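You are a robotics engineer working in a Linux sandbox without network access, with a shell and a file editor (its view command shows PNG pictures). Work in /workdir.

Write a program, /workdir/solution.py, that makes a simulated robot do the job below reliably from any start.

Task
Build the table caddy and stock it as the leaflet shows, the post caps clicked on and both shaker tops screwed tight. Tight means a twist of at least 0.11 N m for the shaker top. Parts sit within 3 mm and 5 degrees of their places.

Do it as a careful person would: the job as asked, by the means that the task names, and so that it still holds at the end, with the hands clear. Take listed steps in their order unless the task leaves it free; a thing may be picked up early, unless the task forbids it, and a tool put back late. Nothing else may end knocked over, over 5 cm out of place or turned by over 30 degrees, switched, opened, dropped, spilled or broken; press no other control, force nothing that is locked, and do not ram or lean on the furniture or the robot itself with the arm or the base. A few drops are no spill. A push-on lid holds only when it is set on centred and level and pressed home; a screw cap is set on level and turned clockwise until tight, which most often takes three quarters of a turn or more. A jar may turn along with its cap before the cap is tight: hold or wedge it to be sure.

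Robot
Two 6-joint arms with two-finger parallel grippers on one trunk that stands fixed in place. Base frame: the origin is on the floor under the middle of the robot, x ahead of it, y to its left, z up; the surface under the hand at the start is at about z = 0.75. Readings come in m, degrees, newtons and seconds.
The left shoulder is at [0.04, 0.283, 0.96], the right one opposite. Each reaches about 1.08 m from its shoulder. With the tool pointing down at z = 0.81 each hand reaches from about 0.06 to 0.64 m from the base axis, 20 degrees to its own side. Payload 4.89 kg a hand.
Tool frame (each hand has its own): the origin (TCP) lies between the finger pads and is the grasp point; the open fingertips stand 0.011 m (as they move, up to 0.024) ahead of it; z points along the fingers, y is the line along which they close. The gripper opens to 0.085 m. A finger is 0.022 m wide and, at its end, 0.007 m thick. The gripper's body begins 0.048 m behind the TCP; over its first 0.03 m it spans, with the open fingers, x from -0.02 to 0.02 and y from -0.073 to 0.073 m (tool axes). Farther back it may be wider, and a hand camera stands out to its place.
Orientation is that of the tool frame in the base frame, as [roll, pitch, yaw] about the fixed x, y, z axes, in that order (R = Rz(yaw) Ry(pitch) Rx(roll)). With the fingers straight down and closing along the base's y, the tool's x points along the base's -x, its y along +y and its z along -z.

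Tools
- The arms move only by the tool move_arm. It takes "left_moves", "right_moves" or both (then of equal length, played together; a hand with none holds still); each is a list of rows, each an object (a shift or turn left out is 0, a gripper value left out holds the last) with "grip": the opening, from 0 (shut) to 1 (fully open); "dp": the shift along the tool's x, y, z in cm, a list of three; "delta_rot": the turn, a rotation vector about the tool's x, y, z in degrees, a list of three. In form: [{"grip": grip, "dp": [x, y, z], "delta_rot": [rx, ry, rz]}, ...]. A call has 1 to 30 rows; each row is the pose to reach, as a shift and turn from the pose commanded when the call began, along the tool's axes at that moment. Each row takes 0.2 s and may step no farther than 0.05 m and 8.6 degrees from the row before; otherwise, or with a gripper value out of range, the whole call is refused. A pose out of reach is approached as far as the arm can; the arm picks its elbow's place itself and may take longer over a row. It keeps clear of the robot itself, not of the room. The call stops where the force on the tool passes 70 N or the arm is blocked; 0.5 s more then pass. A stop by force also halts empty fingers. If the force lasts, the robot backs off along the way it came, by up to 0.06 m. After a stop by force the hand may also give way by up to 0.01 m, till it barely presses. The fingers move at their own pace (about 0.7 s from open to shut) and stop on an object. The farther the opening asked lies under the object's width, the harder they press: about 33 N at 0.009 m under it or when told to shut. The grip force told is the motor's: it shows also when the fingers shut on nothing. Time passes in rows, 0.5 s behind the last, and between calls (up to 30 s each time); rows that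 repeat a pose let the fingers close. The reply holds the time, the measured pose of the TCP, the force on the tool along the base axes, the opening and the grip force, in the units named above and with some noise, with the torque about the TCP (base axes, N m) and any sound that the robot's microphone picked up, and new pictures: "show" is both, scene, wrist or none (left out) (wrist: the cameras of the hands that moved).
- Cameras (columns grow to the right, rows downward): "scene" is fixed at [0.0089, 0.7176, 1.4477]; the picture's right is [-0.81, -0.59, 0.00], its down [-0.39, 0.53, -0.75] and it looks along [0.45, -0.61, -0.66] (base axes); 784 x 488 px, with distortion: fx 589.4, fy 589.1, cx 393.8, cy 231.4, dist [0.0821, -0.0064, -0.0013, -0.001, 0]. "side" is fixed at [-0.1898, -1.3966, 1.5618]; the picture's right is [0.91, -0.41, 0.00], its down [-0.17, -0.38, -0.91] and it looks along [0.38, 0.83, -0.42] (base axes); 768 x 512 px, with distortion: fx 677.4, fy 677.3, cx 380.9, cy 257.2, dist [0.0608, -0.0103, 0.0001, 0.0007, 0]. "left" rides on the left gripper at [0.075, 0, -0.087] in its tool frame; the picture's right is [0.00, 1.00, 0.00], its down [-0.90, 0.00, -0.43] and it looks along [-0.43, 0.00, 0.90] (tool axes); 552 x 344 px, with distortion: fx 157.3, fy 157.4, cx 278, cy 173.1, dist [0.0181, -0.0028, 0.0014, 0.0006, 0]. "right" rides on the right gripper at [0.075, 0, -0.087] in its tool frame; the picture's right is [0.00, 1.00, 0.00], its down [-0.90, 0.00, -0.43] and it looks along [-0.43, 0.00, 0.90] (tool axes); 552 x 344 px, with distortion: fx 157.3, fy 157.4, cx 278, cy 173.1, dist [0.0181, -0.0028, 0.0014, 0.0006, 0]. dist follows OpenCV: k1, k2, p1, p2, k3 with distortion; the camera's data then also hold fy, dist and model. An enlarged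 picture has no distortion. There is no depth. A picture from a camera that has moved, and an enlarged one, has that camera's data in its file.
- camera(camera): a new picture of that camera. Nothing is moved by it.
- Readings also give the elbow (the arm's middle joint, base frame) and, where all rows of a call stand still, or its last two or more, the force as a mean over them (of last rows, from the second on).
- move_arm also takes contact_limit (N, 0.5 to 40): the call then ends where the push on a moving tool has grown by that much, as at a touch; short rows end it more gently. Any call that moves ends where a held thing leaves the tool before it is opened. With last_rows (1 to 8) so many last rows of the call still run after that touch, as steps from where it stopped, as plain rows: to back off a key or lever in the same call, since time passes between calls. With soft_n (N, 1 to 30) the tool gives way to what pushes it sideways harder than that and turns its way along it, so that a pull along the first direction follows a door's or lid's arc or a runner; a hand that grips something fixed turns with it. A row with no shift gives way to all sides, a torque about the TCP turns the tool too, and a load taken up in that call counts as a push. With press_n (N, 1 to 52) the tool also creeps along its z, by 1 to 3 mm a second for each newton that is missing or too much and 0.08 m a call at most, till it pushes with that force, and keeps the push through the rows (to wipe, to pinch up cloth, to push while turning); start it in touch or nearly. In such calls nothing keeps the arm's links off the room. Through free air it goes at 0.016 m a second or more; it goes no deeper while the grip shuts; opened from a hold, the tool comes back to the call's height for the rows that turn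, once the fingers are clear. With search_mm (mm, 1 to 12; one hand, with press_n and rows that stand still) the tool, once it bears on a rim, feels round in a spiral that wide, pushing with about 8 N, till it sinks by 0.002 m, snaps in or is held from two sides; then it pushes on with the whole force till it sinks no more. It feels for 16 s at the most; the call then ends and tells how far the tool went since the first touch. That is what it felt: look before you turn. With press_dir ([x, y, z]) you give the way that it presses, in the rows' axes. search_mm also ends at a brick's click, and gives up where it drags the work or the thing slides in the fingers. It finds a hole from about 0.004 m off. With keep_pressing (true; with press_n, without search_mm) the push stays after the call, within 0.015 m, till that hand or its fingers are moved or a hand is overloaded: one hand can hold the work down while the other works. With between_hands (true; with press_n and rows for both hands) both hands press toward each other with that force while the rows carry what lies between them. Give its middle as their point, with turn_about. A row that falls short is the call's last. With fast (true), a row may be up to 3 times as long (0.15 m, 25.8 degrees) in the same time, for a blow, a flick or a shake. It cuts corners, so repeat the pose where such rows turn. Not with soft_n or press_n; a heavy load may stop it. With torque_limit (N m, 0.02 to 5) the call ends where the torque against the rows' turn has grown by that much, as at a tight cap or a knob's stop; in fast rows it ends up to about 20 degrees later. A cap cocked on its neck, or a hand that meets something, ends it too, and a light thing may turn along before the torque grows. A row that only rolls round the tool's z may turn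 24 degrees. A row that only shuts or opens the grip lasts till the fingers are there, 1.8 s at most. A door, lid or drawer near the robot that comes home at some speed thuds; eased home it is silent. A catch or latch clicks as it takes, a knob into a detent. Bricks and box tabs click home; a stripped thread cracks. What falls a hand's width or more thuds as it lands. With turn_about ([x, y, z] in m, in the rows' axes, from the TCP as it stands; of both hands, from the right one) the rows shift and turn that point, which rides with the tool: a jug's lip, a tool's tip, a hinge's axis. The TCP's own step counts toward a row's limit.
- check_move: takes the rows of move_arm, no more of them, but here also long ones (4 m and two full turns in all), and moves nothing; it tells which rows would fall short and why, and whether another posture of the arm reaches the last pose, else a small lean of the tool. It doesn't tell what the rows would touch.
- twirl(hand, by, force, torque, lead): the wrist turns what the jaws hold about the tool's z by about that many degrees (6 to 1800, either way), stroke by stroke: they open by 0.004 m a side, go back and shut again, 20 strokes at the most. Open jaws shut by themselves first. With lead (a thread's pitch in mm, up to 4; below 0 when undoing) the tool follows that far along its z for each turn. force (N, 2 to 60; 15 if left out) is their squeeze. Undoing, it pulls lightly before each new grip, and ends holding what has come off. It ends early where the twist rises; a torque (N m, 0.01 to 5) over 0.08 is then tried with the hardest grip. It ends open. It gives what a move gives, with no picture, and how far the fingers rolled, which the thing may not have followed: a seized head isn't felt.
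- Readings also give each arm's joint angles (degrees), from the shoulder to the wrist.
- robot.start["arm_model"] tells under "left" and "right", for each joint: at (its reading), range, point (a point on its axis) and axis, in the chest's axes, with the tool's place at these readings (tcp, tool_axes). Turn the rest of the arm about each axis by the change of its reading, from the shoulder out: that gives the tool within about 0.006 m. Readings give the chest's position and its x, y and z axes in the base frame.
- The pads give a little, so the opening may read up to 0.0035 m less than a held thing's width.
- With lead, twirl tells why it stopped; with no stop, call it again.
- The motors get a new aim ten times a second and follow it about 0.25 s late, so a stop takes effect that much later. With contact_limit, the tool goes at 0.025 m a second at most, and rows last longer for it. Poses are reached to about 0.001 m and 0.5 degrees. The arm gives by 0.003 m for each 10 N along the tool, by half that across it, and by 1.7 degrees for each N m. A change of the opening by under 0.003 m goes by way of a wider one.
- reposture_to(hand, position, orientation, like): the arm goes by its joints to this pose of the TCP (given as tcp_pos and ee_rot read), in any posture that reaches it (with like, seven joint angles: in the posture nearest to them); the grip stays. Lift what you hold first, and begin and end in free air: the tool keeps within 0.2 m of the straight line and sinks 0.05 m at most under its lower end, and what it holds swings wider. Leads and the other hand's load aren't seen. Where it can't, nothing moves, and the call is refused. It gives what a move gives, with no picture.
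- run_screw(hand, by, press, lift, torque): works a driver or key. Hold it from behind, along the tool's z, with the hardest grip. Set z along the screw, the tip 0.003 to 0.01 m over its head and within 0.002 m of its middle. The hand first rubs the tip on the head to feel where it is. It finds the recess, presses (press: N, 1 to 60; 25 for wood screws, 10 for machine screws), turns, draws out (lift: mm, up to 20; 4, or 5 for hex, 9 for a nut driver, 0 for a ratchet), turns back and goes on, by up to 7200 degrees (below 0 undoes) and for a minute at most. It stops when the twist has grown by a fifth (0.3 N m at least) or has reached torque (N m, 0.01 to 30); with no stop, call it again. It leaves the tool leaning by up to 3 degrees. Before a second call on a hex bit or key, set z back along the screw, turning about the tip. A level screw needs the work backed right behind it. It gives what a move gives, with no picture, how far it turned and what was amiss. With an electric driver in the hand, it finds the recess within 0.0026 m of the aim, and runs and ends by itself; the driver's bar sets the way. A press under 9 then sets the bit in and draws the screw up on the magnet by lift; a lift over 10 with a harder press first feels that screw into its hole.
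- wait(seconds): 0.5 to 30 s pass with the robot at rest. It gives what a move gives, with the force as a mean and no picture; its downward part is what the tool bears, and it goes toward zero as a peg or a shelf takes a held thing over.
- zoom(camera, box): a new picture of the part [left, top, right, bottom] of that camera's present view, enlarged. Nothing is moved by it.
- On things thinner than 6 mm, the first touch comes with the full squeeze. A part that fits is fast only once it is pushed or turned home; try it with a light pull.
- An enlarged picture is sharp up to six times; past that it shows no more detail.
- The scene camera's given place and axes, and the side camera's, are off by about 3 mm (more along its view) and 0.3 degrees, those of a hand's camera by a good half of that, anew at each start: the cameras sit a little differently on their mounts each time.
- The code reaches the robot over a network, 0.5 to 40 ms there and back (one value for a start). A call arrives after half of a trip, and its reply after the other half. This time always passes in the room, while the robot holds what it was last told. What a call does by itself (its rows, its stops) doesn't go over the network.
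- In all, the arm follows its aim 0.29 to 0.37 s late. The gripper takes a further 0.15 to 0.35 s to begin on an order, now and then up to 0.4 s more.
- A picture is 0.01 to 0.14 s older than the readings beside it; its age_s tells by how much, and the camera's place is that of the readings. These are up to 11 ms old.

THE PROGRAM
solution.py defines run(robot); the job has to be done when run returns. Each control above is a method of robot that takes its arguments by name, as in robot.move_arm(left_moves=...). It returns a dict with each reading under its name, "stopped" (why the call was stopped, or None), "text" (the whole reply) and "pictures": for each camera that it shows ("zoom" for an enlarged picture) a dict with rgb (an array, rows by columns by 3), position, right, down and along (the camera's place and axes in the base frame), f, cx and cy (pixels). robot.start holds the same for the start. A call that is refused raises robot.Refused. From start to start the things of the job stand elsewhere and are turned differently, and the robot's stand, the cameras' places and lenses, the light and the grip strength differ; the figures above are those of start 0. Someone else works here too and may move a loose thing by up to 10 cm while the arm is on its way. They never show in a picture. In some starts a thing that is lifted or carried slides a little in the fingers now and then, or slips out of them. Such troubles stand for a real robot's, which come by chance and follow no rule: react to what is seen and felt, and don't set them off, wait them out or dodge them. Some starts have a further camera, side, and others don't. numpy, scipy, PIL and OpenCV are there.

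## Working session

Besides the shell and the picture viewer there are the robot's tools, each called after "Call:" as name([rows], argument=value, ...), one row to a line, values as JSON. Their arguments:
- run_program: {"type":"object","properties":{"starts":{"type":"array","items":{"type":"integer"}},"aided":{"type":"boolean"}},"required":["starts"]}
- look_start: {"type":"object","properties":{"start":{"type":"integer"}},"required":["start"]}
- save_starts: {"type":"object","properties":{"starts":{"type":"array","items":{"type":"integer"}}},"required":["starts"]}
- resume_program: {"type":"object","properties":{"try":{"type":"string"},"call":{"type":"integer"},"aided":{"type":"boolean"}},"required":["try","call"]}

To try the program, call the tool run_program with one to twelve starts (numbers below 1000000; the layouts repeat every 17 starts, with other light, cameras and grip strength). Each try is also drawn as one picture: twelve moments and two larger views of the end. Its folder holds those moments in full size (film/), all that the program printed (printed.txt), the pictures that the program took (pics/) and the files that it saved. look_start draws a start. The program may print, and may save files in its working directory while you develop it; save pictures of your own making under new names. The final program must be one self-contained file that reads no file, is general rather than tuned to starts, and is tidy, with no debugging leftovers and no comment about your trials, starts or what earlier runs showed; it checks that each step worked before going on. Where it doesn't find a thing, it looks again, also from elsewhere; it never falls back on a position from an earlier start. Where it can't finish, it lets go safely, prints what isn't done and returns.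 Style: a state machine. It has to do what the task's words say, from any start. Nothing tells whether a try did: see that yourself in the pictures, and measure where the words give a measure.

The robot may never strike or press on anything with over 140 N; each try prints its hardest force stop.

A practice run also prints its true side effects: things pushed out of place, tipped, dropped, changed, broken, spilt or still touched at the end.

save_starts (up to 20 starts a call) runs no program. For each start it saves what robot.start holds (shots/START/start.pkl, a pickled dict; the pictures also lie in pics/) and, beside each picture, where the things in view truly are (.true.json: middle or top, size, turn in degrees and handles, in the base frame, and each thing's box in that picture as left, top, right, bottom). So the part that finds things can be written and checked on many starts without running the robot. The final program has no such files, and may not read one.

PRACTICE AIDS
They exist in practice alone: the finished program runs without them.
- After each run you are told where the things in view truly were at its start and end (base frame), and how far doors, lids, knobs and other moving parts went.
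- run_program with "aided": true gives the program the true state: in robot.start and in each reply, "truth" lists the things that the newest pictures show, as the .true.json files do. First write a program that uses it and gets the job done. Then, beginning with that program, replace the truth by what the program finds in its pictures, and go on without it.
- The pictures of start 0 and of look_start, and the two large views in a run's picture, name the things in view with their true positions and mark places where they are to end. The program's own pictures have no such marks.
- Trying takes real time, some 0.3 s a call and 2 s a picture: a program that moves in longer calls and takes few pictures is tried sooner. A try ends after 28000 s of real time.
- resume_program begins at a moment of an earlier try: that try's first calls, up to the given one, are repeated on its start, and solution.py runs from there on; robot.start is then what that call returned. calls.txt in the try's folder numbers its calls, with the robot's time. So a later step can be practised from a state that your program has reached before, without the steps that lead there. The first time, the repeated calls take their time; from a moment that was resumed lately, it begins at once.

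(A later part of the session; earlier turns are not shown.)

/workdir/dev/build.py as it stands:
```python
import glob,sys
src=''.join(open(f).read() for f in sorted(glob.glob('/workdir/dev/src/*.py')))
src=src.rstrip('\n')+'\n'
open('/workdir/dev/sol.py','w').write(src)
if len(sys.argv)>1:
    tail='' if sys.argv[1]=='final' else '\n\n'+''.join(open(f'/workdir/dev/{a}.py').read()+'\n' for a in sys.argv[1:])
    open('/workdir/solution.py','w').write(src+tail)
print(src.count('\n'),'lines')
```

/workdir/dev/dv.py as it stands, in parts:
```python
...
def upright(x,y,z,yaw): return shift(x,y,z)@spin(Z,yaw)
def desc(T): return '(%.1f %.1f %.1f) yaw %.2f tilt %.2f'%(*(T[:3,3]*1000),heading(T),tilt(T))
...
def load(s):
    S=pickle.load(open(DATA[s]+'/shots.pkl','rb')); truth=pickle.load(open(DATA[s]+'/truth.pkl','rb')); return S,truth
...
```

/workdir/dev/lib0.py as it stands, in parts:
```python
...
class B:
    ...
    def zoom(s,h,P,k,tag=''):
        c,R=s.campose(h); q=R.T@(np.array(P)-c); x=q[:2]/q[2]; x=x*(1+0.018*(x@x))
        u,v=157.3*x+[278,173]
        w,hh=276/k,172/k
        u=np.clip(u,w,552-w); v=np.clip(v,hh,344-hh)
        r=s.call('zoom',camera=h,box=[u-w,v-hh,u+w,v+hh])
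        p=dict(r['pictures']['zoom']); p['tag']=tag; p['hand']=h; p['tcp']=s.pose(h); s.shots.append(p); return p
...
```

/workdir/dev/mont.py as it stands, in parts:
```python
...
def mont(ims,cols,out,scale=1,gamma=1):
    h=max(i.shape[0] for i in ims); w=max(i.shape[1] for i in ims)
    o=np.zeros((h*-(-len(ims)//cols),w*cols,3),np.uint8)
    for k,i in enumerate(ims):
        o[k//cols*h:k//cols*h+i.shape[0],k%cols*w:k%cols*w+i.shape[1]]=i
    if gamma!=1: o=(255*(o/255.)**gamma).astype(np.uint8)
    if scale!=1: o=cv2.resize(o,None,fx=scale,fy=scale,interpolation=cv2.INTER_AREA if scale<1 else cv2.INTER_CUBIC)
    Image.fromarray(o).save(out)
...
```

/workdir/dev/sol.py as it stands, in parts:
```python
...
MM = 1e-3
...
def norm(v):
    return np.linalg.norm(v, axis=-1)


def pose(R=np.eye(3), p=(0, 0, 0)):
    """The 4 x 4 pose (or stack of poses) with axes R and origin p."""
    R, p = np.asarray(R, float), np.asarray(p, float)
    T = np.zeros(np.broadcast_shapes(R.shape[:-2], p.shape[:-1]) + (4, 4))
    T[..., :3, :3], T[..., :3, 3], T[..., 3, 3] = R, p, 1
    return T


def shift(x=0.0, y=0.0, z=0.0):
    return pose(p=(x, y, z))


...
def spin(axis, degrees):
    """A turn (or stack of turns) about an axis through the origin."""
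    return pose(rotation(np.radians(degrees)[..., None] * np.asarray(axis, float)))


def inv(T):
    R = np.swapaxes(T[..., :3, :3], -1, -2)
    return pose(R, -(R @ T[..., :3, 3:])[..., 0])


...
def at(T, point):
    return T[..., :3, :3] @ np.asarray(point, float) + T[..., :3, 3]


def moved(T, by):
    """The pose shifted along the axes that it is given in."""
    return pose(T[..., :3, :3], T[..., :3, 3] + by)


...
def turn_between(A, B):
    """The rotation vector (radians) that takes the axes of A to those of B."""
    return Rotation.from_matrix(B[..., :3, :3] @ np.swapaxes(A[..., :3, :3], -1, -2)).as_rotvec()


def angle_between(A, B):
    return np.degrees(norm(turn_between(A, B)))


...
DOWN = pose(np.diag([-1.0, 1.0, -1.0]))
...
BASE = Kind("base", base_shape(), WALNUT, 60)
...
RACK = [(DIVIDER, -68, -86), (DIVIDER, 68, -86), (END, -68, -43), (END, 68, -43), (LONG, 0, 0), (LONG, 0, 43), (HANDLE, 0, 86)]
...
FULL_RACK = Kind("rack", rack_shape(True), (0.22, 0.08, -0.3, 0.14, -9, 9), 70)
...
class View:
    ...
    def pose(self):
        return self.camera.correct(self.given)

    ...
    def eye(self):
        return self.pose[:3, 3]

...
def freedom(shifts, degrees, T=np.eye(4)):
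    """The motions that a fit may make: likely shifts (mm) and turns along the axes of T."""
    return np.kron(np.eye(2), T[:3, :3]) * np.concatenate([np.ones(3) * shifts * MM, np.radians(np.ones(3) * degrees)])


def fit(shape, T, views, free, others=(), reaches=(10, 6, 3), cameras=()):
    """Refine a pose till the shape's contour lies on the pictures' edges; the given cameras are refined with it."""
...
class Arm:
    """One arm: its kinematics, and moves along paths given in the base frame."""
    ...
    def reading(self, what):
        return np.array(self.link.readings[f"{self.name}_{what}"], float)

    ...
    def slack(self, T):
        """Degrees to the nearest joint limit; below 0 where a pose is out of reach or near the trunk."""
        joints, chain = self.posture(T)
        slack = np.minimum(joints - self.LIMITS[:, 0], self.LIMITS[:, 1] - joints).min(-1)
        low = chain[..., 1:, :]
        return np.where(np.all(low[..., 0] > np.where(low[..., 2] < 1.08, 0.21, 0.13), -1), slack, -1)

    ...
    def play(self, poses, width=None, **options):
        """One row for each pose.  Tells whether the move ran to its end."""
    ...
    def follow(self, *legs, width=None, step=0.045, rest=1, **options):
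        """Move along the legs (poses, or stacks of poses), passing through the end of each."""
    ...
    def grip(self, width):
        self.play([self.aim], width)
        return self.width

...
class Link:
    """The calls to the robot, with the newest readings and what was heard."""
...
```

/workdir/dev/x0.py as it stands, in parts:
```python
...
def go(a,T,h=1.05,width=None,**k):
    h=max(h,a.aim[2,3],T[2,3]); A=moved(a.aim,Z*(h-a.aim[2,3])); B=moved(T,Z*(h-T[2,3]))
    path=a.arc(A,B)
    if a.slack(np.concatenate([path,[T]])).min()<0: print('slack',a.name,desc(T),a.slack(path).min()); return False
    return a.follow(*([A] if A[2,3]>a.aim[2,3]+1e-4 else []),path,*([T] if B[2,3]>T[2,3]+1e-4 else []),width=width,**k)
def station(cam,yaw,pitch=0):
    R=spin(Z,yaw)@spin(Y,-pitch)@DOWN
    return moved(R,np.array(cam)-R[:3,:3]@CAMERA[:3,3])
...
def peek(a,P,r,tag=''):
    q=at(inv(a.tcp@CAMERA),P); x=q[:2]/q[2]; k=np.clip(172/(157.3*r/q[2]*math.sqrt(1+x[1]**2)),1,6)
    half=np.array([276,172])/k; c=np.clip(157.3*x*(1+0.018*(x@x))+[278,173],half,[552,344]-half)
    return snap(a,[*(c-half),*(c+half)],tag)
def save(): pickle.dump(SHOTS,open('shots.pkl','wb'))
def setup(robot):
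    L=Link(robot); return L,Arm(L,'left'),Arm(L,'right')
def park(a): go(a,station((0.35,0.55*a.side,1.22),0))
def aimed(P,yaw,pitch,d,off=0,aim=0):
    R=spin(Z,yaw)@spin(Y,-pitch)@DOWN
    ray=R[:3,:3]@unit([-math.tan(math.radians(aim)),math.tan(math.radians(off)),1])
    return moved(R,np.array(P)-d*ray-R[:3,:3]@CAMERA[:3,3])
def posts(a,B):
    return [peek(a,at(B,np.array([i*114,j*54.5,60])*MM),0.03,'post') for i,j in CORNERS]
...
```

View /workdir/start0/pics/000_scene.png

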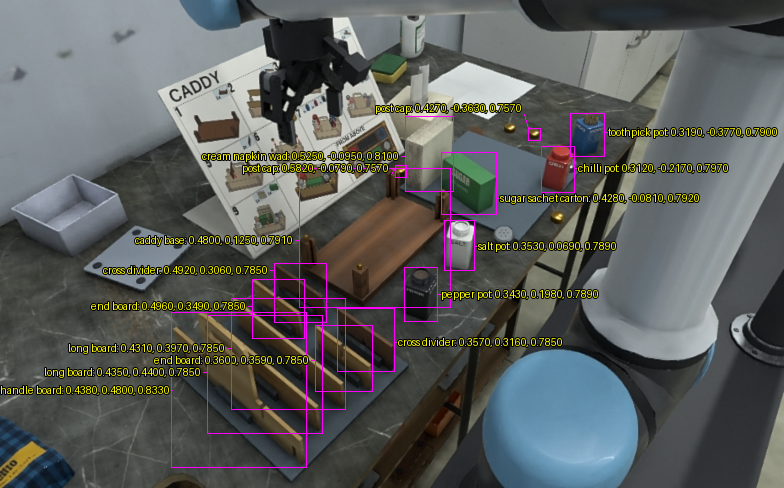

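```bash
cd /workdir && cat dev/x1.py dev/x2.py; ls runs; python3 -c "
import pickle
t=pickle.load(open('runs/013_start0/truth.pkl','rb')) if __import__('os').path.exists('runs/013_start0/truth.pkl') else None
print(t)
"; cat shots/0/pics/*scene*.true.json | head -60
```

```text
def run(robot):
    L,l,r=setup(robot); truth=robot.start['truth']
    pickle.dump(truth,open('truth.pkl','wb'))
    park(r)
    for a,ys in ((l,np.arange(8)*0.08+0.08),(r,-np.arange(8)*0.08)):
        for y in ys:
            go(a,station((0.53,y,1.24),90*a.side)); snap(a,[140,0,416,172],'survey')
        park(a)
    things={}
    for t in truth: things.setdefault(t['name'],[]).append(np.array(t['centre']))
    b=things['caddy base'][0]
    for a in (l,r):
        for dx,dy,z,yaw in ((0,0.13,1.05,0),(0,-0.13,1.05,0),(0.0,0.0,1.08,90*a.side),(0,0,1.08,-90*a.side)):
            if go(a,station((b[0]+dx,b[1]+dy,z),yaw),h=1.0): peek(a,b,0.11,'base')
        for name,cs in things.items():
            for c in cs:
                if name=='caddy base' or (c[1]>0.02)!=(a is l) or 'board' in name or 'divider' in name: continue
                for d in(-.06,.06):
                    if go(a,station((min(c[0],0.6)-0.01,c[1]+d,1.06),0),h=0.97): peek(a,c,0.07,name)
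        if a is l:
            c=np.mean([c for n,cs in things.items() for c in cs if 'board' in n or 'divider' in n],0)
            for d in(-.12,.1):
                go(a,station((c[0],c[1]+d,1.1),0),h=1.0); peek(a,c,0.15,'rack')
        park(a)
    save(); state(l)
def run(robot):
    L,l,r=setup(robot); B=upright(.4798,.1246,.75,-90.4); c=at(B,(0,0,.07))
    for a,o in ((l,r),(r,l)):
        park(o); V=[]
        for s in ((80,30,.22,0),(-80,30,.22,0),(0,0,.25,35),(0,0,.25,-35),(90,0,.25,35),(90,0,.25,-20)):
            if go(a,aimed(c,*s),h=1.03,rest=2): V+=posts(a,B)
        f=fit(SHAPES['base'],B,V,freedom((3,3,1),(.01,.01,2)),reaches=(16,10,6,4,3,3),mounts=[a.mount]); print(a.name,len(V),desc(f.pose),f.support,a.mount*1000)
    park(l); a=r
    for tag,P,rad in (('top1',(.318,-.018,.762),.035),('top2',(.315,-.268,.762),.035),('cap',(.427,-.363,.757),.025),('chilli',(.312,-.217,.8),.06),('picks',(.319,-.377,.79),.06),('salt',(.353,.069,.79),.06),('carton',(.428,-.081,.79),.08),('wad',(.525,-.095,.81),.09)):
        for s in ((0,0,.24 if rad>.05 else .21,0),(90,40,.24,0),(-90,40,.24,0),(160,40,.24,0)):
            T=aimed(P,*s)
            if T[2,3]>0.885 and go(a,T,h=1.0,rest=2): peek(a,P,rad,tag)
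    for s in ((0,0,.4,0),(0,0,.4,25),(90,20,.4,0)):
        if go(a,aimed((.42,-.145,.758),*s),h=1.0,rest=2): peek(a,(.42,-.145,.758),.16,'mat')
    save()
    for yaw,depths in ((0,(3,6,9,12,16,22,30,36,40,44,48,54)),(90,(3,20,36,42,48,54))):
        w=.04; y=-.72; go(a,station((0,0,0),yaw)[:3,:3].tolist() and pose(station((0,0,0),yaw)[:3,:3],(.42,y,.8)),h=1.0,width=w); w=a.width; last=None
        for d in depths:
            T=pose(a.aim[:3,:3],(.42,a.aim[1,3],.75-d*MM+fingertip(w))); a.follow(T)
            if last is None:
                creep(a,Y,.2,.003,2); a.follow(moved(a.aim,-Y*.008))
            creep(a,Y,.04,.0006,2); last=a.tcp
            print('yaw',yaw,'depth %.1f y %.1f w %.1f'%((.75-last[2,3]+fingertip(w))*1e3,last[1,3]*1e3,a.width*1e3),a.reading('contact_force'))
            a.follow(moved(a.aim,-Y*(.008 if d<30 else .016)))
        a.follow(moved(a.aim,Z*.15))
002_start0
003_start0
004_start0
005_start0
006_start0
007_start0
007_start11
007_start12
007_start13
007_start14
007_start16
007_start2
007_start3
007_start5
007_start6
008_start0
009_start0
010_start0
011_start0
012_start0
013_start0
014_start18
014_start19
014_start20
014_start21
014_start22
014_start23
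014_start24
014_start25
014_start26
014_start27
014_start28
014_start29
015_start30
015_start31
015_start32
015_start33
016_start0
[{'name': 'caddy base', 'centre': [0.48, 0.125, 0.791], 'size': [0.25, 0.132, 0.081], 'yaw': -90.0, 'tilt': 0, 'foot_top_z': [0.75, 0.831]}, {'name': 'handle board', 'centre': [0.438, 0.48, 0.833], 'size': [0.254, 0.005, 0.15], 'yaw': -5.0, 'tilt': 2, 'foot_top_z': [0.758, 0.908]}, {'name': 'long board', 'centre': [0.435, 0.44, 0.785], 'size': [0.219, 0.005, 0.055], 'yaw': -5.0, 'tilt': 0, 'foot_top_z': [0.758, 0.813]}, {'name': 'end board', 'centre': [0.36, 0.359, 0.785], 'size': [0.1, 0.005, 0.055], 'yaw': -5.0, 'tilt': 0, 'foot_top_z': [0.758, 0.813]}, {'name': 'cross divider', 'centre': [0.357, 0.316, 0.785], 'size': [0.103, 0.005, 0.055], 'yaw': -5.0, 'tilt': 0, 'foot_top_z': [0.758, 0.813]}, {'name': 'long board', 'centre': [0.431, 0.397, 0.785], 'size': [0.219, 0.005, 0.055], 'yaw': -5.0, 'tilt': 0, 'foot_top_z': [0.758, 0.813]}, {'name': 'end board', 'centre': [0.496, 0.349, 0.785], 'size': [0.1, 0.005, 0.055], 'yaw': -5.0, 'tilt': 0, 'foot_top_z': [0.758, 0.813]}, {'name': 'cross divider', 'centre': [0.492, 0.306, 0.785], 'size': [0.103, 0.005, 0.055], 'yaw': -5.0, 'tilt': 0, 'foot_top_z': [0.758, 0.813]}, {'name': 'salt pot', 'centre': [0.353, 0.069, 0.789], 'size': [0.041, 0.041, 0.078], 'yaw': 111.0, 'tilt': 0, 'foot_top_z': [0.75, 0.828]}, {'name': 'pepper pot', 'centre': [0.343, 0.198, 0.789], 'size': [0.041, 0.041, 0.078], 'yaw': 100.0, 'tilt': 0, 'foot_top_z': [0.75, 0.828]}, {'name': 'chilli pot', 'centre': [0.312, -0.217, 0.797], 'size': [0.041, 0.041, 0.078], 'yaw': -173.0, 'tilt': 0, 'foot_top_z': [0.758, 0.836]}, {'name': 'toothpick pot', 'centre': [0.319, -0.377, 0.79], 'size': [0.041, 0.041, 0.08], 'yaw': 61.0, 'tilt':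 0, 'foot_top_z': [0.75, 0.83]}, {'name': 'sugar sachet carton', 'centre': [0.428, -0.081, 0.792], 'size': [0.102, 0.039, 0.068], 'yaw': -16.0, 'tilt': 0, 'foot_top_z': [0.758, 0.826]}, {'name': 'cream napkin wad', 'centre': [0.525, -0.095, 0.81], 'size': [0.105, 0.105, 0.038], 'yaw': -90.0, 'tilt': 90, 'foot_top_z': [0.758, 0.863]}, {'name': 'post cap', 'centre': [0.582, -0.079, 0.757], 'size': [0.024, 0.024, 0.015], 'yaw': 101.0, 'tilt': 0, 'foot_top_z': [0.75, 0.765]}, {'name': 'post cap', 'centre': [0.427, -0.363, 0.757], 'size': [0.024, 0.024, 0.015], 'yaw': -73.0, 'tilt': 0, 'foot_top_z': [0.75, 0.765]}]
{"time_s": 0.0, "things": [{"name": "caddy base", "centre": [0.48, 0.125, 0.791], "size": [0.25, 0.132, 0.081], "yaw": -90.0, "tilt": 0, "foot_top_z": [0.75, 0.831], "box": [299, 168, 450, 307]}, {"name": "handle board", "centre": [0.438, 0.48, 0.833], "size": [0.254, 0.005, 0.15], "yaw": -5.0, "tilt": 2, "foot_top_z": [0.758, 0.908], "box": [171, 312, 306, 467]}, {"name": "long board", "centre": [0.435, 0.44, 0.785], "size": [0.219, 0.005, 0.055], "yaw": -5.0, "tilt": 0, "foot_top_z": [0.758, 0.813], "box": [207, 315, 322, 433]}, {"name": "end board", "centre": [0.36, 0.359, 0.785], "size": [0.1, 0.005, 0.055], "yaw": -5.0, "tilt": 0, "foot_top_z": [0.758, 0.813], "box": [315, 325, 372, 391]}, {"name": "cross divider", "centre": [0.357, 0.316, 0.785], "size": [0.103, 0.005, 0.055], "yaw": -5.0, "tilt": 0, "foot_top_z": [0.758, 0.813], "box": [337, 308, 394, 371]}, {"name": "long board", "centre": [0.431, 0.397, 0.785], "size": [0.219, 0.005, 0.055], "yaw": -5.0, "tilt": 0, "foot_top_z": [0.758, 0.813], "box": [231, 298, 345, 409]}, {"name": "end board", "centre": [0.496, 0.349, 0.785], "size": [0.1, 0.005, 0.055], "yaw": -5.0, "tilt": 0, "foot_top_z": [0.758, 0.813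], "box": [252, 279, 304, 338]}, {"name": "cross divider", "centre": [0.492, 0.306, 0.785], "size": [0.103, 0.005, 0.055], "yaw": -5.0, "tilt": 0, "foot_top_z": [0.758, 0.813], "box": [274, 263, 326, 322]}, {"name": "salt pot", "centre": [0.353, 0.069, 0.789], "size": [0.041, 0.041, 0.078], "yaw": 111.0, "tilt": 0, "foot_top_z": [0.75, 0.828], "box": [444, 220, 474, 270]}, {"name": "pepper pot", "centre": [0.343, 0.198, 0.789], "size": [0.041, 0.041, 0.078], "yaw": 100.0, "tilt": 0, "foot_top_z": [0.75, 0.828], "box": [404, 267, 437, 321]}, {"name": "chilli pot", "centre": [0.312, -0.217, 0.797], "size": [0.041, 0.041, 0.078], "yaw": -173.0, "tilt": 0, "foot_top_z": [0.758, 0.836], "box": [541, 146, 574, 192]}, {"name": "toothpick pot", "centre": [0.319, -0.377, 0.79], "size": [0.041, 0.041, 0.08], "yaw": 61.0, "tilt": 0, "foot_top_z": [0.75, 0.83], "box": [570, 113, 604, 156]}, {"name": "sugar sachet carton", "centre": [0.428, -0.081, 0.792], "size": [0.102, 0.039, 0.068], "yaw": -16.0, "tilt": 0, "foot_top_z": [0.758, 0.826], "box": [441, 152, 496, 214]}, {"name": "cream napkin wad", "centre": [0.525, -0.095, 0.81], "size": [0.105, 0.105, 0.038], "yaw": -90.0, "tilt": 90, "foot_top_z": [0.758, 0.863], "box": [405, 116, 453, 191]}, {"name": "post cap", "centre": [0.582, -0.079, 0.757], "size": [0.024, 0.024, 0.015], "yaw": 101.0, "tilt": 0, "foot_top_z": [0.75, 0.765], "box": [395, 165, 406, 177]}, {"name": "post cap", "centre": [0.427, -0.363, 0.757], "size": [0.024, 0.024, 0.015], "yaw": -73.0, "tilt": 0, "foot_top_z": [0.75, 0.765], "box": [528, 128, 540, 140]}]}
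```

```bash
cd /workdir && head -8 runs/016_start0/calls.txt | cut -c1-250; tail -3 runs/016_start0/calls.txt | cut -c1-250; ls runs/016_start0 | head; python3 - <<'E'
import pickle
for n,T in pickle.load(open('tmp/found0.pkl','rb')): print(n,T[:3,3].round(4), round(__import__('math').degrees(__import__('math').atan2(T[1,0],T[0,0])),1))
s=pickle.load(open('shots/0/start.pkl','rb')); print(s.keys()); print(s['text'][:1500])
E
cat dev/mont.py; ls runs/016_start0/pics | head -5; ls runs/00[2-6]_start0/pics | head -80
```

```text
1 3.1 s move_arm
2 6.8 s move_arm
3 6.8 s zoom
4 6.8 s zoom
5 6.9 s zoom
6 6.9 s zoom
7 13.0 s move_arm
8 13.0 s zoom
192 386.4 s move_arm
193 387.5 s move_arm
194 389.1 s move_arm
calls.txt
film
film.png
pics
printed.txt
shots.pkl
solution.py
base [0.48   0.1239 0.7464] 89.6
rack [0.434  0.4388 0.7473] -4.8
mat [ 0.4186 -0.1597  0.7499] -179.7
carton [ 0.4267 -0.0781  0.7602] -16.2
wad [ 0.5286 -0.0863  0.7587] -90.5
chilli [ 0.3108 -0.2159  0.7629] 5.1
picks [ 0.3202 -0.376   0.7573] -121.0
salt [0.3516 0.0692 0.756 ] -160.0
pepper [0.3441 0.1975 0.7499] 7.2
top [ 0.3131 -0.2811  0.7731] 0.2
top [ 0.3141 -0.0178  0.7692] -18.2
cap [ 0.5803 -0.0787  0.7552] -98.3
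cap [ 0.4262 -0.3624  0.7514] 23.3
cap [ 0.4786 -0.3532  0.7512] 47.8
cap [ 0.2631 -0.129   0.7527] 56.8
dict_keys(['stopped', 'text', 'clock', 'left_tcp_pos', 'left_ee_rot', 'left_contact_force', 'left_moment', 'left_gripper_width', 'left_grasp_force', 'left_joint angles', 'left_elbow', 'right_tcp_pos', 'right_ee_rot', 'right_contact_force', 'right_moment', 'right_gripper_width', 'right_grasp_force', 'right_joint angles', 'right_elbow', 'chest position', 'chest axes', 'pictures', 'arm_model'])
clock: 0.0
left_tcp_pos: [0.5166, 0.2175, 1.0323]
left_ee_rot: [180.0, 0.0, 180.0]
left_contact_force: [0.0, 0.6, -0.3]
left_moment: [0.01, -0.01, 0.03]
left_gripper_width: 0.0852
left_grasp_force: 0.1
left_joint angles: [8.4, 0.7, 0.0, 105.7, 106.4, 90.0, 8.3]
left_elbow: [0.0677, 0.4129, 1.3841]
right_tcp_pos: [0.6035, -0.1905, 1.0459]
right_ee_rot: [180.0, 0.0, -180.0]
right_contact_force: [0.3, -0.1, 0.3]
right_moment: [-0.01, -0.03, 0.0]
right_gripper_width: 0.0854
right_grasp_force: 0.0
right_joint angles: [9.8, 12.6, 0.0, 90.2, 102.8, 90.0, 9.8]
right_elbow: [0.1508, -0.3968, 1.375]
chest position: [-0.0001, -0.0, 0.96]
chest axes: [[1.0, -0.0002, 0.0], [0.0002, 1.0, 0.0], [0.0, 0.0, 1.0]]
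import sys,pickle,numpy as np,cv2
from PIL import Image
def mont(ims,cols,out,scale=1,gamma=1):
    h=max(i.shape[0] for i in ims); w=max(i.shape[1] for i in ims)
    o=np.zeros((h*-(-len(ims)//cols),w*cols,3),np.uint8)
    for k,i in enumerate(ims):
        o[k//cols*h:k//cols*h+i.shape[0],k%cols*w:k%cols*w+i.shape[1]]=i
    if gamma!=1: o=(255*(o/255.)**gamma).astype(np.uint8)
    if scale!=1: o=cv2.resize(o,None,fx=scale,fy=scale,interpolation=cv2.INTER_AREA if scale<1 else cv2.INTER_CUBIC)
    Image.fromarray(o).save(out)
if __name__=='__main__':
    S=pickle.load(open(sys.argv[1],'rb')); idx=eval(sys.argv[2])
    mont([S[i]['rgb'] for i in idx],int(sys.argv[3]),'/workdir/tmp/a.png',float(sys.argv[4]) if len(sys.argv)>4 else 1,float(sys.argv[5]) if len(sys.argv)>5 else 1)
000_left.json
000_left.png
000_right.json
000_right.png
000_scene.json
runs/002_start0/pics:
000_left.json
000_left.png
000_right.json
000_right.png
000_scene.json
000_scene.png
000_side.json
000_side.png
001_zoom.json
001_zoom.png
002_zoom.json
002_zoom.png
003_zoom.json
003_zoom.png
004_zoom.json
004_zoom.png
005_zoom.json
005_zoom.png
006_zoom.json
006_zoom.png
007_zoom.json
007_zoom.png
010_left.json
010_left.png
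011_zoom.json
011_zoom.png
012_zoom.json
012_zoom.png

runs/003_start0/pics:
000_left.json
000_left.png
000_right.json
000_right.png
000_scene.json
000_scene.png
000_side.json
000_side.png
003_left.json
003_left.png
004_zoom.json
004_zoom.png
005_zoom.json
005_zoom.png
006_zoom.json
006_zoom.png
007_zoom.json
007_zoom.png
008_zoom.json
008_zoom.png
009_zoom.json
009_zoom.png
010_zoom.json
010_zoom.png
011_zoom.json
011_zoom.png
012_zoom.json
012_zoom.png
013_zoom.json
013_zoom.png
014_zoom.json
014_zoom.png
015_zoom.json
015_zoom.png
016_zoom.json
016_zoom.png

runs/004_start0/pics:
000_left.json
000_left.png
000_right.json
000_right.png
000_scene.json
000_scene.png
000_side.json
000_side.png
003_zoom.json
003_zoom.png
004_zoom.json
```

```bash
cd /workdir && python3 - <<'E'
import sys; sys.path.insert(0,'dev')
from mont import *
import glob
fs=sorted(glob.glob('runs/003_start0/pics/*zoom.png'))
print(fs)
mont([np.array(Image.open(f).convert('RGB')) for f in fs[:13]],4,'tmp/a.png',0.75)
E
```

```text
['runs/003_start0/pics/004_zoom.png', 'runs/003_start0/pics/005_zoom.png', 'runs/003_start0/pics/006_zoom.png', 'runs/003_start0/pics/007_zoom.png', 'runs/003_start0/pics/008_zoom.png', 'runs/003_start0/pics/009_zoom.png', 'runs/003_start0/pics/010_zoom.png', 'runs/003_start0/pics/011_zoom.png', 'runs/003_start0/pics/012_zoom.png', 'runs/003_start0/pics/013_zoom.png', 'runs/003_start0/pics/014_zoom.png', 'runs/003_start0/pics/015_zoom.png', 'runs/003_start0/pics/016_zoom.png']
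```

View /workdir/tmp/a.png

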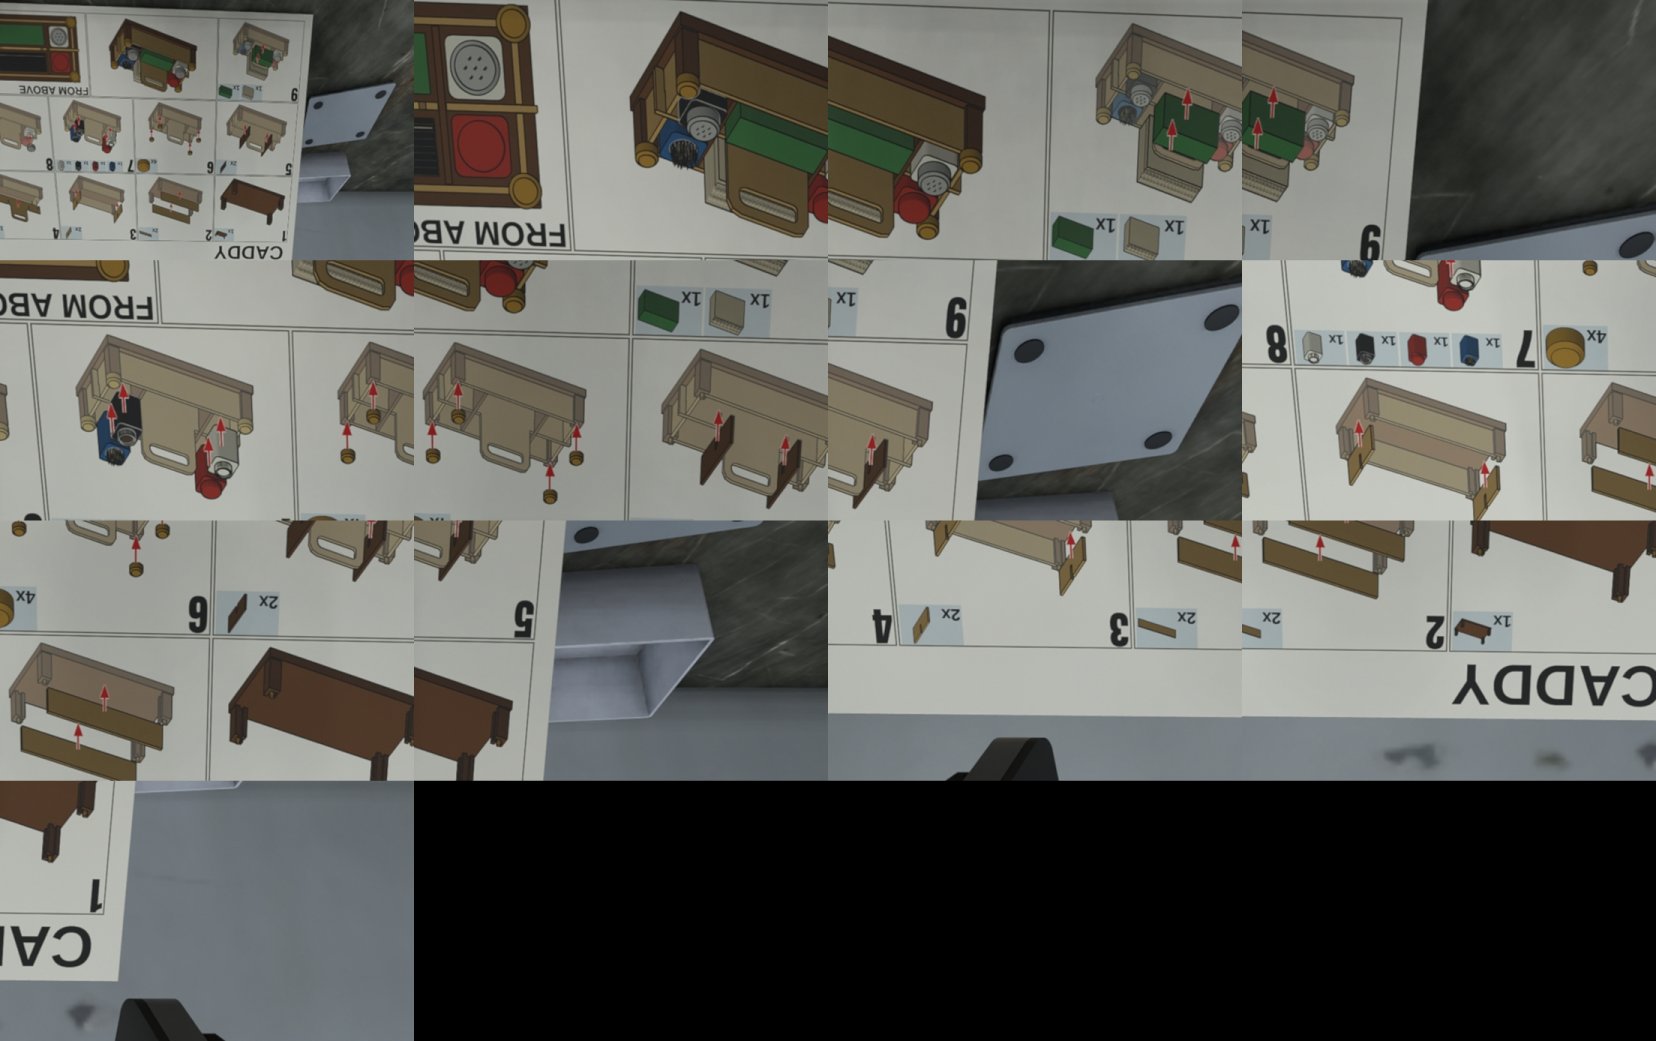

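```bash
cd /workdir && cat > dev/xc.py <<'E'
CK='/workdir/tmp/ck_%s.pkl'
_call=Link.call
def call(self,name,**k):
    self.n=getattr(self,'n',0)+1
    return _call(self,name,**k)
Link.call=call
def ckpt(name,L,l,r,**S):
    L.call('wait',seconds=.5); print('CHECKPOINT',name,L.n)
    rd={k:v for k,v in L.readings.items() if k!='pictures'}
    pickle.dump((rd,L.n,[(a.aim,a.aim_known,a.camera.__dict__) for a in(l,r)],S),open('ck_%s.pkl'%name,'wb'))
def restore(robot,name):
    import glob
    rd,n,arms,S=pickle.load(open(sorted(glob.glob('/workdir/runs/*/ck_%s.pkl'%name))[-1],'rb'))
    L=Link(robot); L.readings=pickle.load(open('/workdir/shots/0/start.pkl','rb')); l,r=Arm(L,'left'),Arm(L,'right'); L.readings=rd; L.n=n
    for a,(aim,k,c) in zip((l,r),arms): a.aim,a.aim_known=aim,k; a.camera.__dict__.update(c)
    return L,l,r,S
def calibrate(l,r,B):
    c=at(B,(0,0,.07)); V=[]
    for a,o in ((r,l),(l,r)):
        park(o)
        for s in ((80,30,.22,0),(-80,30,.22,0),(0,0,.25,35),(0,0,.25,-35)):
            if go(a,aimed(c,*s),h=1.03,rest=2): V+=posts(a,B)
    f=fit(BASE.shape,B,V,freedom((3,3,1),(.01,.01,2)),reaches=(16,10,6,4,3,3),cameras=[l.camera,r.camera]); print(desc(f.pose),f.support); return f.pose
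def rel(A,B):
    D=inv(A)@B; return 'd=(%.2f %.2f %.2f) r=(%.2f %.2f %.2f)'%(*(D[:3,3]*1e3),*np.degrees(turn_between(np.eye(4),D)))
def fm(a): return 'F=%s M=%s w=%.1f'%(a.reading('contact_force'),a.reading('moment'),a.width*1e3)
def best(a,Ts): return max(Ts,key=lambda T:min(a.slack(T),30)-0.01*angle_between(a.aim,T))
def settle(a,T,n=3,tol=.15*MM):
    for _ in range(n):
        e=(T-a.tcp)[:3,3]
        if norm(e)<tol: break
        a.play([moved(a.aim,e*min(1,.9*MM/norm(e)))])
def said(L): 
    return ' | '.join(s for s in L.text.split('\n') if not s.startswith(('left_','right_','clock','chest')))[:400]
E
cat > dev/x3.py <<'E'
def run(robot):
    L,l,r=setup(robot); B=calibrate(l,r,upright(.4798,.1246,.75,-90.4))
    R=upright(.434,.4388,.75,-4.8); V=[]
    for d in(-.12,.1):
        go(l,station((.434,.4388+d,1.1),0),h=1.0); V.append(peek(l,at(R,(0,0,.05)),0.15,'rack'))
    f=fit(FULL_RACK.shape,R,V,freedom((3,3,.1),(.01,.01,1)),reaches=(10,6,4,3)); R=f.pose; print('rack',desc(R),f.support)
    P=[R@shift(x*MM,y*MM,.008) for k,x,y in RACK]
    for s in (-1,1):
      for e in (-1,1):
        c=at(R,(e*.075,s*.0,.04))
        if go(l,aimed(c,0,0,.26,-s*25),h=1.0,rest=2): V.append(peek(l,c,.1,'rack'))
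    for i,(k,x,y) in enumerate(RACK):
        f=fit(k.shape,P[i],V,freedom((2,1,.1),(2,.02,.7),P[i]),[(RACK[j][0].shape,P[j]) for j in range(7) if j!=i],(6,4,3,2))
        print(k.name,rel(P[i],f.pose),'%.2f'%f.support,f.doubt[:3]*1e3); P[i]=f.pose
    ckpt('a',L,l,r,B=B,P=P,R=R); a=l
    T=P[4]; G=best(a,[T@shift(z=.055)@spin(Z,y)@DOWN for y in (0,180)])
    go(a,moved(G,Z*.04),h=1.0,width=.018); a.follow(G,rest=2); print('pre',rel(G,a.tcp)); a.grip(0); print(rel(G,a.tcp),fm(a))
    H=inv(a.tcp)@T; H=pose(np.round(H[:3,:3]),H[:3,3]*[1,0,1]); print(H)
    a.follow(moved(a.aim,Z*.03),step=.01); print(fm(a))
    G=best(a,[B@shift(0,.0545,.073)@spin(Z,y)@inv(H) for y in(0,180)])
    go(a,moved(G,Z*.01),h=1.0); ckpt('b',L,l,r,B=B,P=P,R=R,H=H,G=G)
    for dx,dy in [(0,0),(0,0),(.3,0),(-.3,0),(.6,0),(-.6,0),(.9,0),(-.9,0),(1.3,0),(-1.3,0),(0,.3),(0,-.3),(0,.6),(0,-.6),(0,.9),(0,-.9),(0,1.3),(0,-1.3),(0,0)]:
        Q=G@shift(dx*MM,dy*MM,-1.2*MM); a.follow(Q,rest=2); settle(a,Q); s=rel(G,a.tcp)
        for k in range(5):
            a.play([moved(a.aim,-Z*.9*MM)])
            if a.reading('contact_force')[2]>2.5: break
        print((dx,dy),s,'->',k,rel(G,a.tcp),fm(a))
    save()
E
python3 dev/build.py x0 xc x3
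```

```text
813 lines
```

Call:
run_program(starts=[0], aided=true)

```text
start 0: the program ran to its end; ended at 210 s after 231 calls; force stops 0; side effects: none; picture: runs/017_start0/film.png
truly, at the start (base frame, m): caddy base middle [0.48, 0.125, 0.791], turned -90.0 degrees; handle board middle [0.438, 0.48, 0.833], turned -5.0 degrees; long board middle [0.435, 0.44, 0.785], turned -5.0 degrees; end board middle [0.36, 0.359, 0.785], turned -5.0 degrees; cross divider middle [0.357, 0.316, 0.785], turned -5.0 degrees; long board middle [0.431, 0.397, 0.785], turned -5.0 degrees; end board middle [0.496, 0.349, 0.785], turned -5.0 degrees; cross divider middle [0.492, 0.306, 0.785], turned -5.0 degrees; salt pot middle [0.353, 0.069, 0.789], turned 111.0 degrees; pepper pot middle [0.343, 0.198, 0.789], turned 100.0 degrees; chilli pot middle [0.312, -0.217, 0.797], turned -173.0 degrees; toothpick pot middle [0.319, -0.377, 0.79], turned 61.0 degrees; sugar sachet carton middle [0.428, -0.081, 0.792], turned -16.0 degrees; cream napkin wad middle [0.525, -0.095, 0.81], turned -90.0 degrees; post cap middle [0.582, -0.079, 0.757], turned 101.0 degrees; post cap middle [0.427, -0.363, 0.757], turned -73.0 degrees
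truly, at the end (base frame, m): caddy base middle [0.48, 0.125, 0.791], turned -90.0 degrees; handle board middle [0.438, 0.48, 0.833], turned -5.0 degrees; long board middle [0.435, 0.44, 0.785], turned -5.0 degrees; end board middle [0.36, 0.359, 0.785], turned -5.0 degrees; cross divider middle [0.357, 0.316, 0.785], turned -5.0 degrees; long board middle [0.431, 0.397, 0.785], turned -5.0 degrees; end board middle [0.496, 0.349, 0.785], turned -5.0 degrees; cross divider middle [0.492, 0.306, 0.785], turned -5.0 degrees; salt pot middle [0.353, 0.069, 0.789], turned 111.0 degrees; pepper pot middle [0.343, 0.198, 0.789], turned 100.0 degrees; chilli pot middle [0.312, -0.217, 0.797], turned -173.0 degrees; toothpick pot middle [0.319, -0.377, 0.79], turned 61.0 degrees; sugar sachet carton middle [0.428, -0.081, 0.792], turned -16.0 degrees; cream napkin wad middle [0.525, -0.095, 0.81], turned -90.0 degrees; post cap middle [0.582, -0.079, 0.757], turned 101.0 degrees; post cap middle [0.427, -0.363, 0.757], turned -73.0 degrees
(-0.3, 0) d=(165.73 62.43 -108.82) r=(-15.00 2.28 -52.08) -> 4 d=(166.74 63.23 -104.32) r=(-15.00 2.28 -52.08) F=[-0.1 -0.1  0.2] M=[ 0.01 -0.01  0.  ] w=0.2
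(0.6, 0) d=(166.63 61.53 -109.72) r=(-15.00 2.28 -52.08) -> 4 d=(166.63 62.73 -104.12) r=(-14.95 2.37 -52.07) F=[-0.4 -0.4 -0.1] M=[-0.03 -0.02  0.03] w=0.2
(-0.6, 0) d=(165.33 62.43 -109.32) r=(-15.00 2.28 -52.08) -> 4 d=(165.64 63.53 -104.02) r=(-14.95 2.37 -52.07) F=[-0.5 -0.4 -0.4] M=[-0.01  0.01  0.01] w=0.2
(0.9, 0) d=(167.52 60.62 -108.12) r=(-14.95 2.37 -52.07) -> 4 d=(167.03 60.92 -104.92) r=(-14.95 2.37 -52.07) F=[-0.6  0.1 -0.2] M=[0.02 0.01 0.02] w=0.2
(-0.9, 0) d=(165.34 63.83 -109.42) r=(-15.00 2.28 -52.08) -> 4 d=(166.34 64.83 -104.62) r=(-15.00 2.28 -52.08) F=[-0.2  0.2 -0.4] M=[-0.05  0.02 -0.03] w=0.2
(1.3, 0) d=(168.22 59.92 -109.12) r=(-15.00 2.28 -52.08) -> 4 d=(169.13 61.62 -104.22) r=(-14.95 2.37 -52.07) F=[ 0.7 -0.2  0.2] M=[0.01 0.02 0.02] w=0.2
(-1.3, 0) d=(163.63 62.94 -109.22) r=(-14.95 2.37 -52.07) -> 4 d=(164.84 64.93 -104.52) r=(-14.95 2.37 -52.07) F=[-0.1 -0.2  0.5] M=[ 0.    0.   -0.02] w=0.2
(0, 0.3) d=(167.93 63.22 -108.52) r=(-14.95 2.37 -52.07) -> 4 d=(167.84 63.72 -104.12) r=(-14.95 2.37 -52.07) F=[0.3 0.  0. ] M=[ 0.04 -0.03 -0.01] w=0.2
(0, -0.3) d=(165.63 61.33 -108.62) r=(-15.00 2.28 -52.08) -> 4 d=(167.23 62.72 -104.02) r=(-14.95 2.37 -52.07) F=[-0.9 -0.2  0.8] M=[-0.01  0.03 -0.01] w=0.2
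(0, 0.6) d=(168.43 61.52 -109.12) r=(-15.00 2.28 -52.08) -> 4 d=(167.83 62.92 -105.12) r=(-15.00 2.28 -52.08) F=[-0.2  0.   0.3] M=[ 0.01 -0.01  0.02] w=0.2
(0, -0.6) d=(165.43 61.73 -108.02) r=(-14.95 2.37 -52.07) -> 4 d=(167.43 63.12 -104.22) r=(-14.95 2.37 -52.07) F=[ 0.  -0.2  0.2] M=[ 0.01 -0.01  0.  ] w=0.2
(0, 0.9) d=(168.83 63.32 -109.32) r=(-15.00 2.28 -52.08) -> 4 d=(168.93 63.02 -104.62) r=(-14.95 2.37 -52.07) F=[ 0.9 -0.4  0.3] M=[0.   0.   0.01] w=0.2
(0, -0.9) d=(167.02 59.53 -108.82) r=(-15.00 2.28 -52.08) -> 4 d=(166.73 60.83 -103.72) r=(-14.95 2.37 -52.07) F=[-0.4  0.5 -0.4] M=[0.02 0.   0.02] w=0.2
(0, 1.3) d=(169.73 62.62 -109.22) r=(-14.95 2.37 -52.07) -> 4 d=(171.24 64.11 -105.22) r=(-14.95 2.37 -52.07) F=[-1.   0.7 -0.2] M=[ 0.01 -0.01  0.04] w=0.2
(0, -1.3) d=(165.82 59.93 -108.52) r=(-15.00 2.28 -52.08) -> 4 d=(167.13 61.82 -104.52) r=(-14.95 2.37 -52.07) F=[ 0.1 -0.9  0.6] M=[ 0.01 -0.01 -0.01] w=0.2
(0, 0) d=(167.02 60.73 -108.62) r=(-15.00 2.28 -52.08) -> 4 d=(168.23 62.12 -104.62) r=(-14.95 2.37 -52.07) F=[ 0.1  0.2 -0.2] M=[0.03 0.01 0.02] w=0.2
```

```bash
cd /workdir && head -24 runs/017_start0/printed.txt
```

```text
slack right (425.0 -550.0 1133.0) yaw 180.00 tilt 180.00 -18.0
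(480.1 125.4 748.8) yaw -90.24 tilt 0.02 0.6155733042730823
rack (434.0 439.9 748.5) yaw -4.47 tilt 0.01 0.35015564728788656
divider d=(-1.49 -0.18 -0.17) r=(-0.12 0.00 0.01) 0.62 [0.07829876 0.03502005 0.07555458]
divider d=(2.07 -0.22 -0.22) r=(0.04 -0.00 -0.17) 0.55 [0.07716082 0.02459283 0.06799042]
end board d=(-1.75 -0.24 -0.22) r=(-0.11 -0.00 0.03) 0.47 [0.12714831 0.03331936 0.07841801]
end board d=(-1.75 -0.40 -0.14) r=(-0.19 -0.00 -0.05) 0.46 [0.08110632 0.02471364 0.0688459 ]
long board d=(0.42 -0.16 -0.43) r=(-0.00 -0.01 -0.06) 0.74 [0.06729466 0.02246308 0.0566534 ]
long board d=(-1.18 -0.12 -0.31) r=(1.99 -0.01 -0.04) 0.43 [0.11407386 0.02818114 0.06702859]
handle d=(0.86 1.71 -0.02) r=(0.97 -0.00 1.08) 0.11 [0.06686292 0.03363425 0.07343529]
CHECKPOINT a 54
pre d=(106.11 -4.09 -138.69) r=(-13.72 -6.07 -35.79)
d=(106.11 -4.09 -138.69) r=(-13.75 -6.16 -35.80) F=[1.  0.9 0.1] M=[0.   0.02 0.  ] w=0.2
[[-1.         -1.         -0.         -0.05465205]
 [-1.          1.          0.         -0.        ]
 [ 0.          0.         -1.          0.191186  ]
 [ 0.          0.          0.          1.        ]]
F=[-0.2  0.4 -0.5] M=[-0.01  0.02  0.01] w=0.2
CHECKPOINT b 60
(0, 0) d=(164.33 61.24 -108.92) r=(-15.00 2.28 -52.08) -> 4 d=(165.64 63.33 -104.82) r=(-15.00 2.28 -52.08) F=[ 0.5  0.1 -0.4] M=[ 0.   -0.03 -0.01] w=0.2
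(0, 0) d=(165.73 62.43 -108.32) r=(-14.95 2.37 -52.07) -> 4 d=(165.44 63.93 -104.32) r=(-14.95 2.37 -52.07) F=[0.7 0.  0.2] M=[-0.01  0.    0.01] w=0.2
(0.3, 0) d=(165.92 60.83 -108.52) r=(-14.95 2.37 -52.07) -> 4 d=(165.64 63.53 -103.72) r=(-14.95 2.37 -52.07) F=[ 0.3 -0.2  0. ] M=[-0.02  0.   -0.01] w=0.2
(-0.3, 0) d=(165.73 62.43 -108.82) r=(-15.00 2.28 -52.08) -> 4 d=(166.74 63.23 -104.32) r=(-15.00 2.28 -52.08) F=[-0.1 -0.1  0.2] M=[ 0.01 -0.01  0.  ] w=0.2
(0.6, 0) d=(166.63 61.53 -109.72) r=(-15.00 2.28 -52.08) -> 4 d=(166.63 62.73 -104.12) r=(-14.95 2.37 -52.07) F=[-0.4 -0.4 -0.1] M=[-0.03 -0.02  0.03] w=0.2
```

```bash
cd /workdir && for d in runs/014_start* runs/017_start0; do echo $d $(stat -c %y $d/solution.py | cut -c12-19) $(stat -c %y $d/pics/000_left.png | cut -c12-19) $(stat -c %y $d/calls.txt | cut -c12-19) $(tail -1 $d/calls.txt); done; nproc
```

```text
runs/014_start18 18:57:33 00:00:00 00:00:00 89 104.9 s move_arm
runs/014_start19 18:58:18 00:00:00 00:00:00 87 106.1 s move_arm
runs/014_start20 18:58:07 00:00:00 00:00:00 87 103.8 s move_arm
runs/014_start21 18:55:37 00:00:00 00:00:00 87 108.5 s move_arm
runs/014_start22 18:57:37 00:00:00 00:00:00 87 102.6 s move_arm
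runs/014_start23 18:55:57 00:00:00 00:00:00 87 103.8 s move_arm
runs/014_start24 18:57:30 00:00:00 00:00:00 87 103.8 s move_arm
runs/014_start25 18:58:16 00:00:00 00:00:00 87 108.4 s move_arm
runs/014_start26 18:58:15 00:00:00 00:00:00 87 102.0 s move_arm
runs/014_start27 18:57:39 00:00:00 00:00:00 89 112.3 s move_arm
runs/014_start28 18:55:55 00:00:00 00:00:00 87 107.4 s move_arm
runs/014_start29 18:55:53 00:00:00 00:00:00 87 107.0 s move_arm
runs/017_start0 19:22:57 00:00:00 00:00:00 231 210.1 s move_arm
2
```

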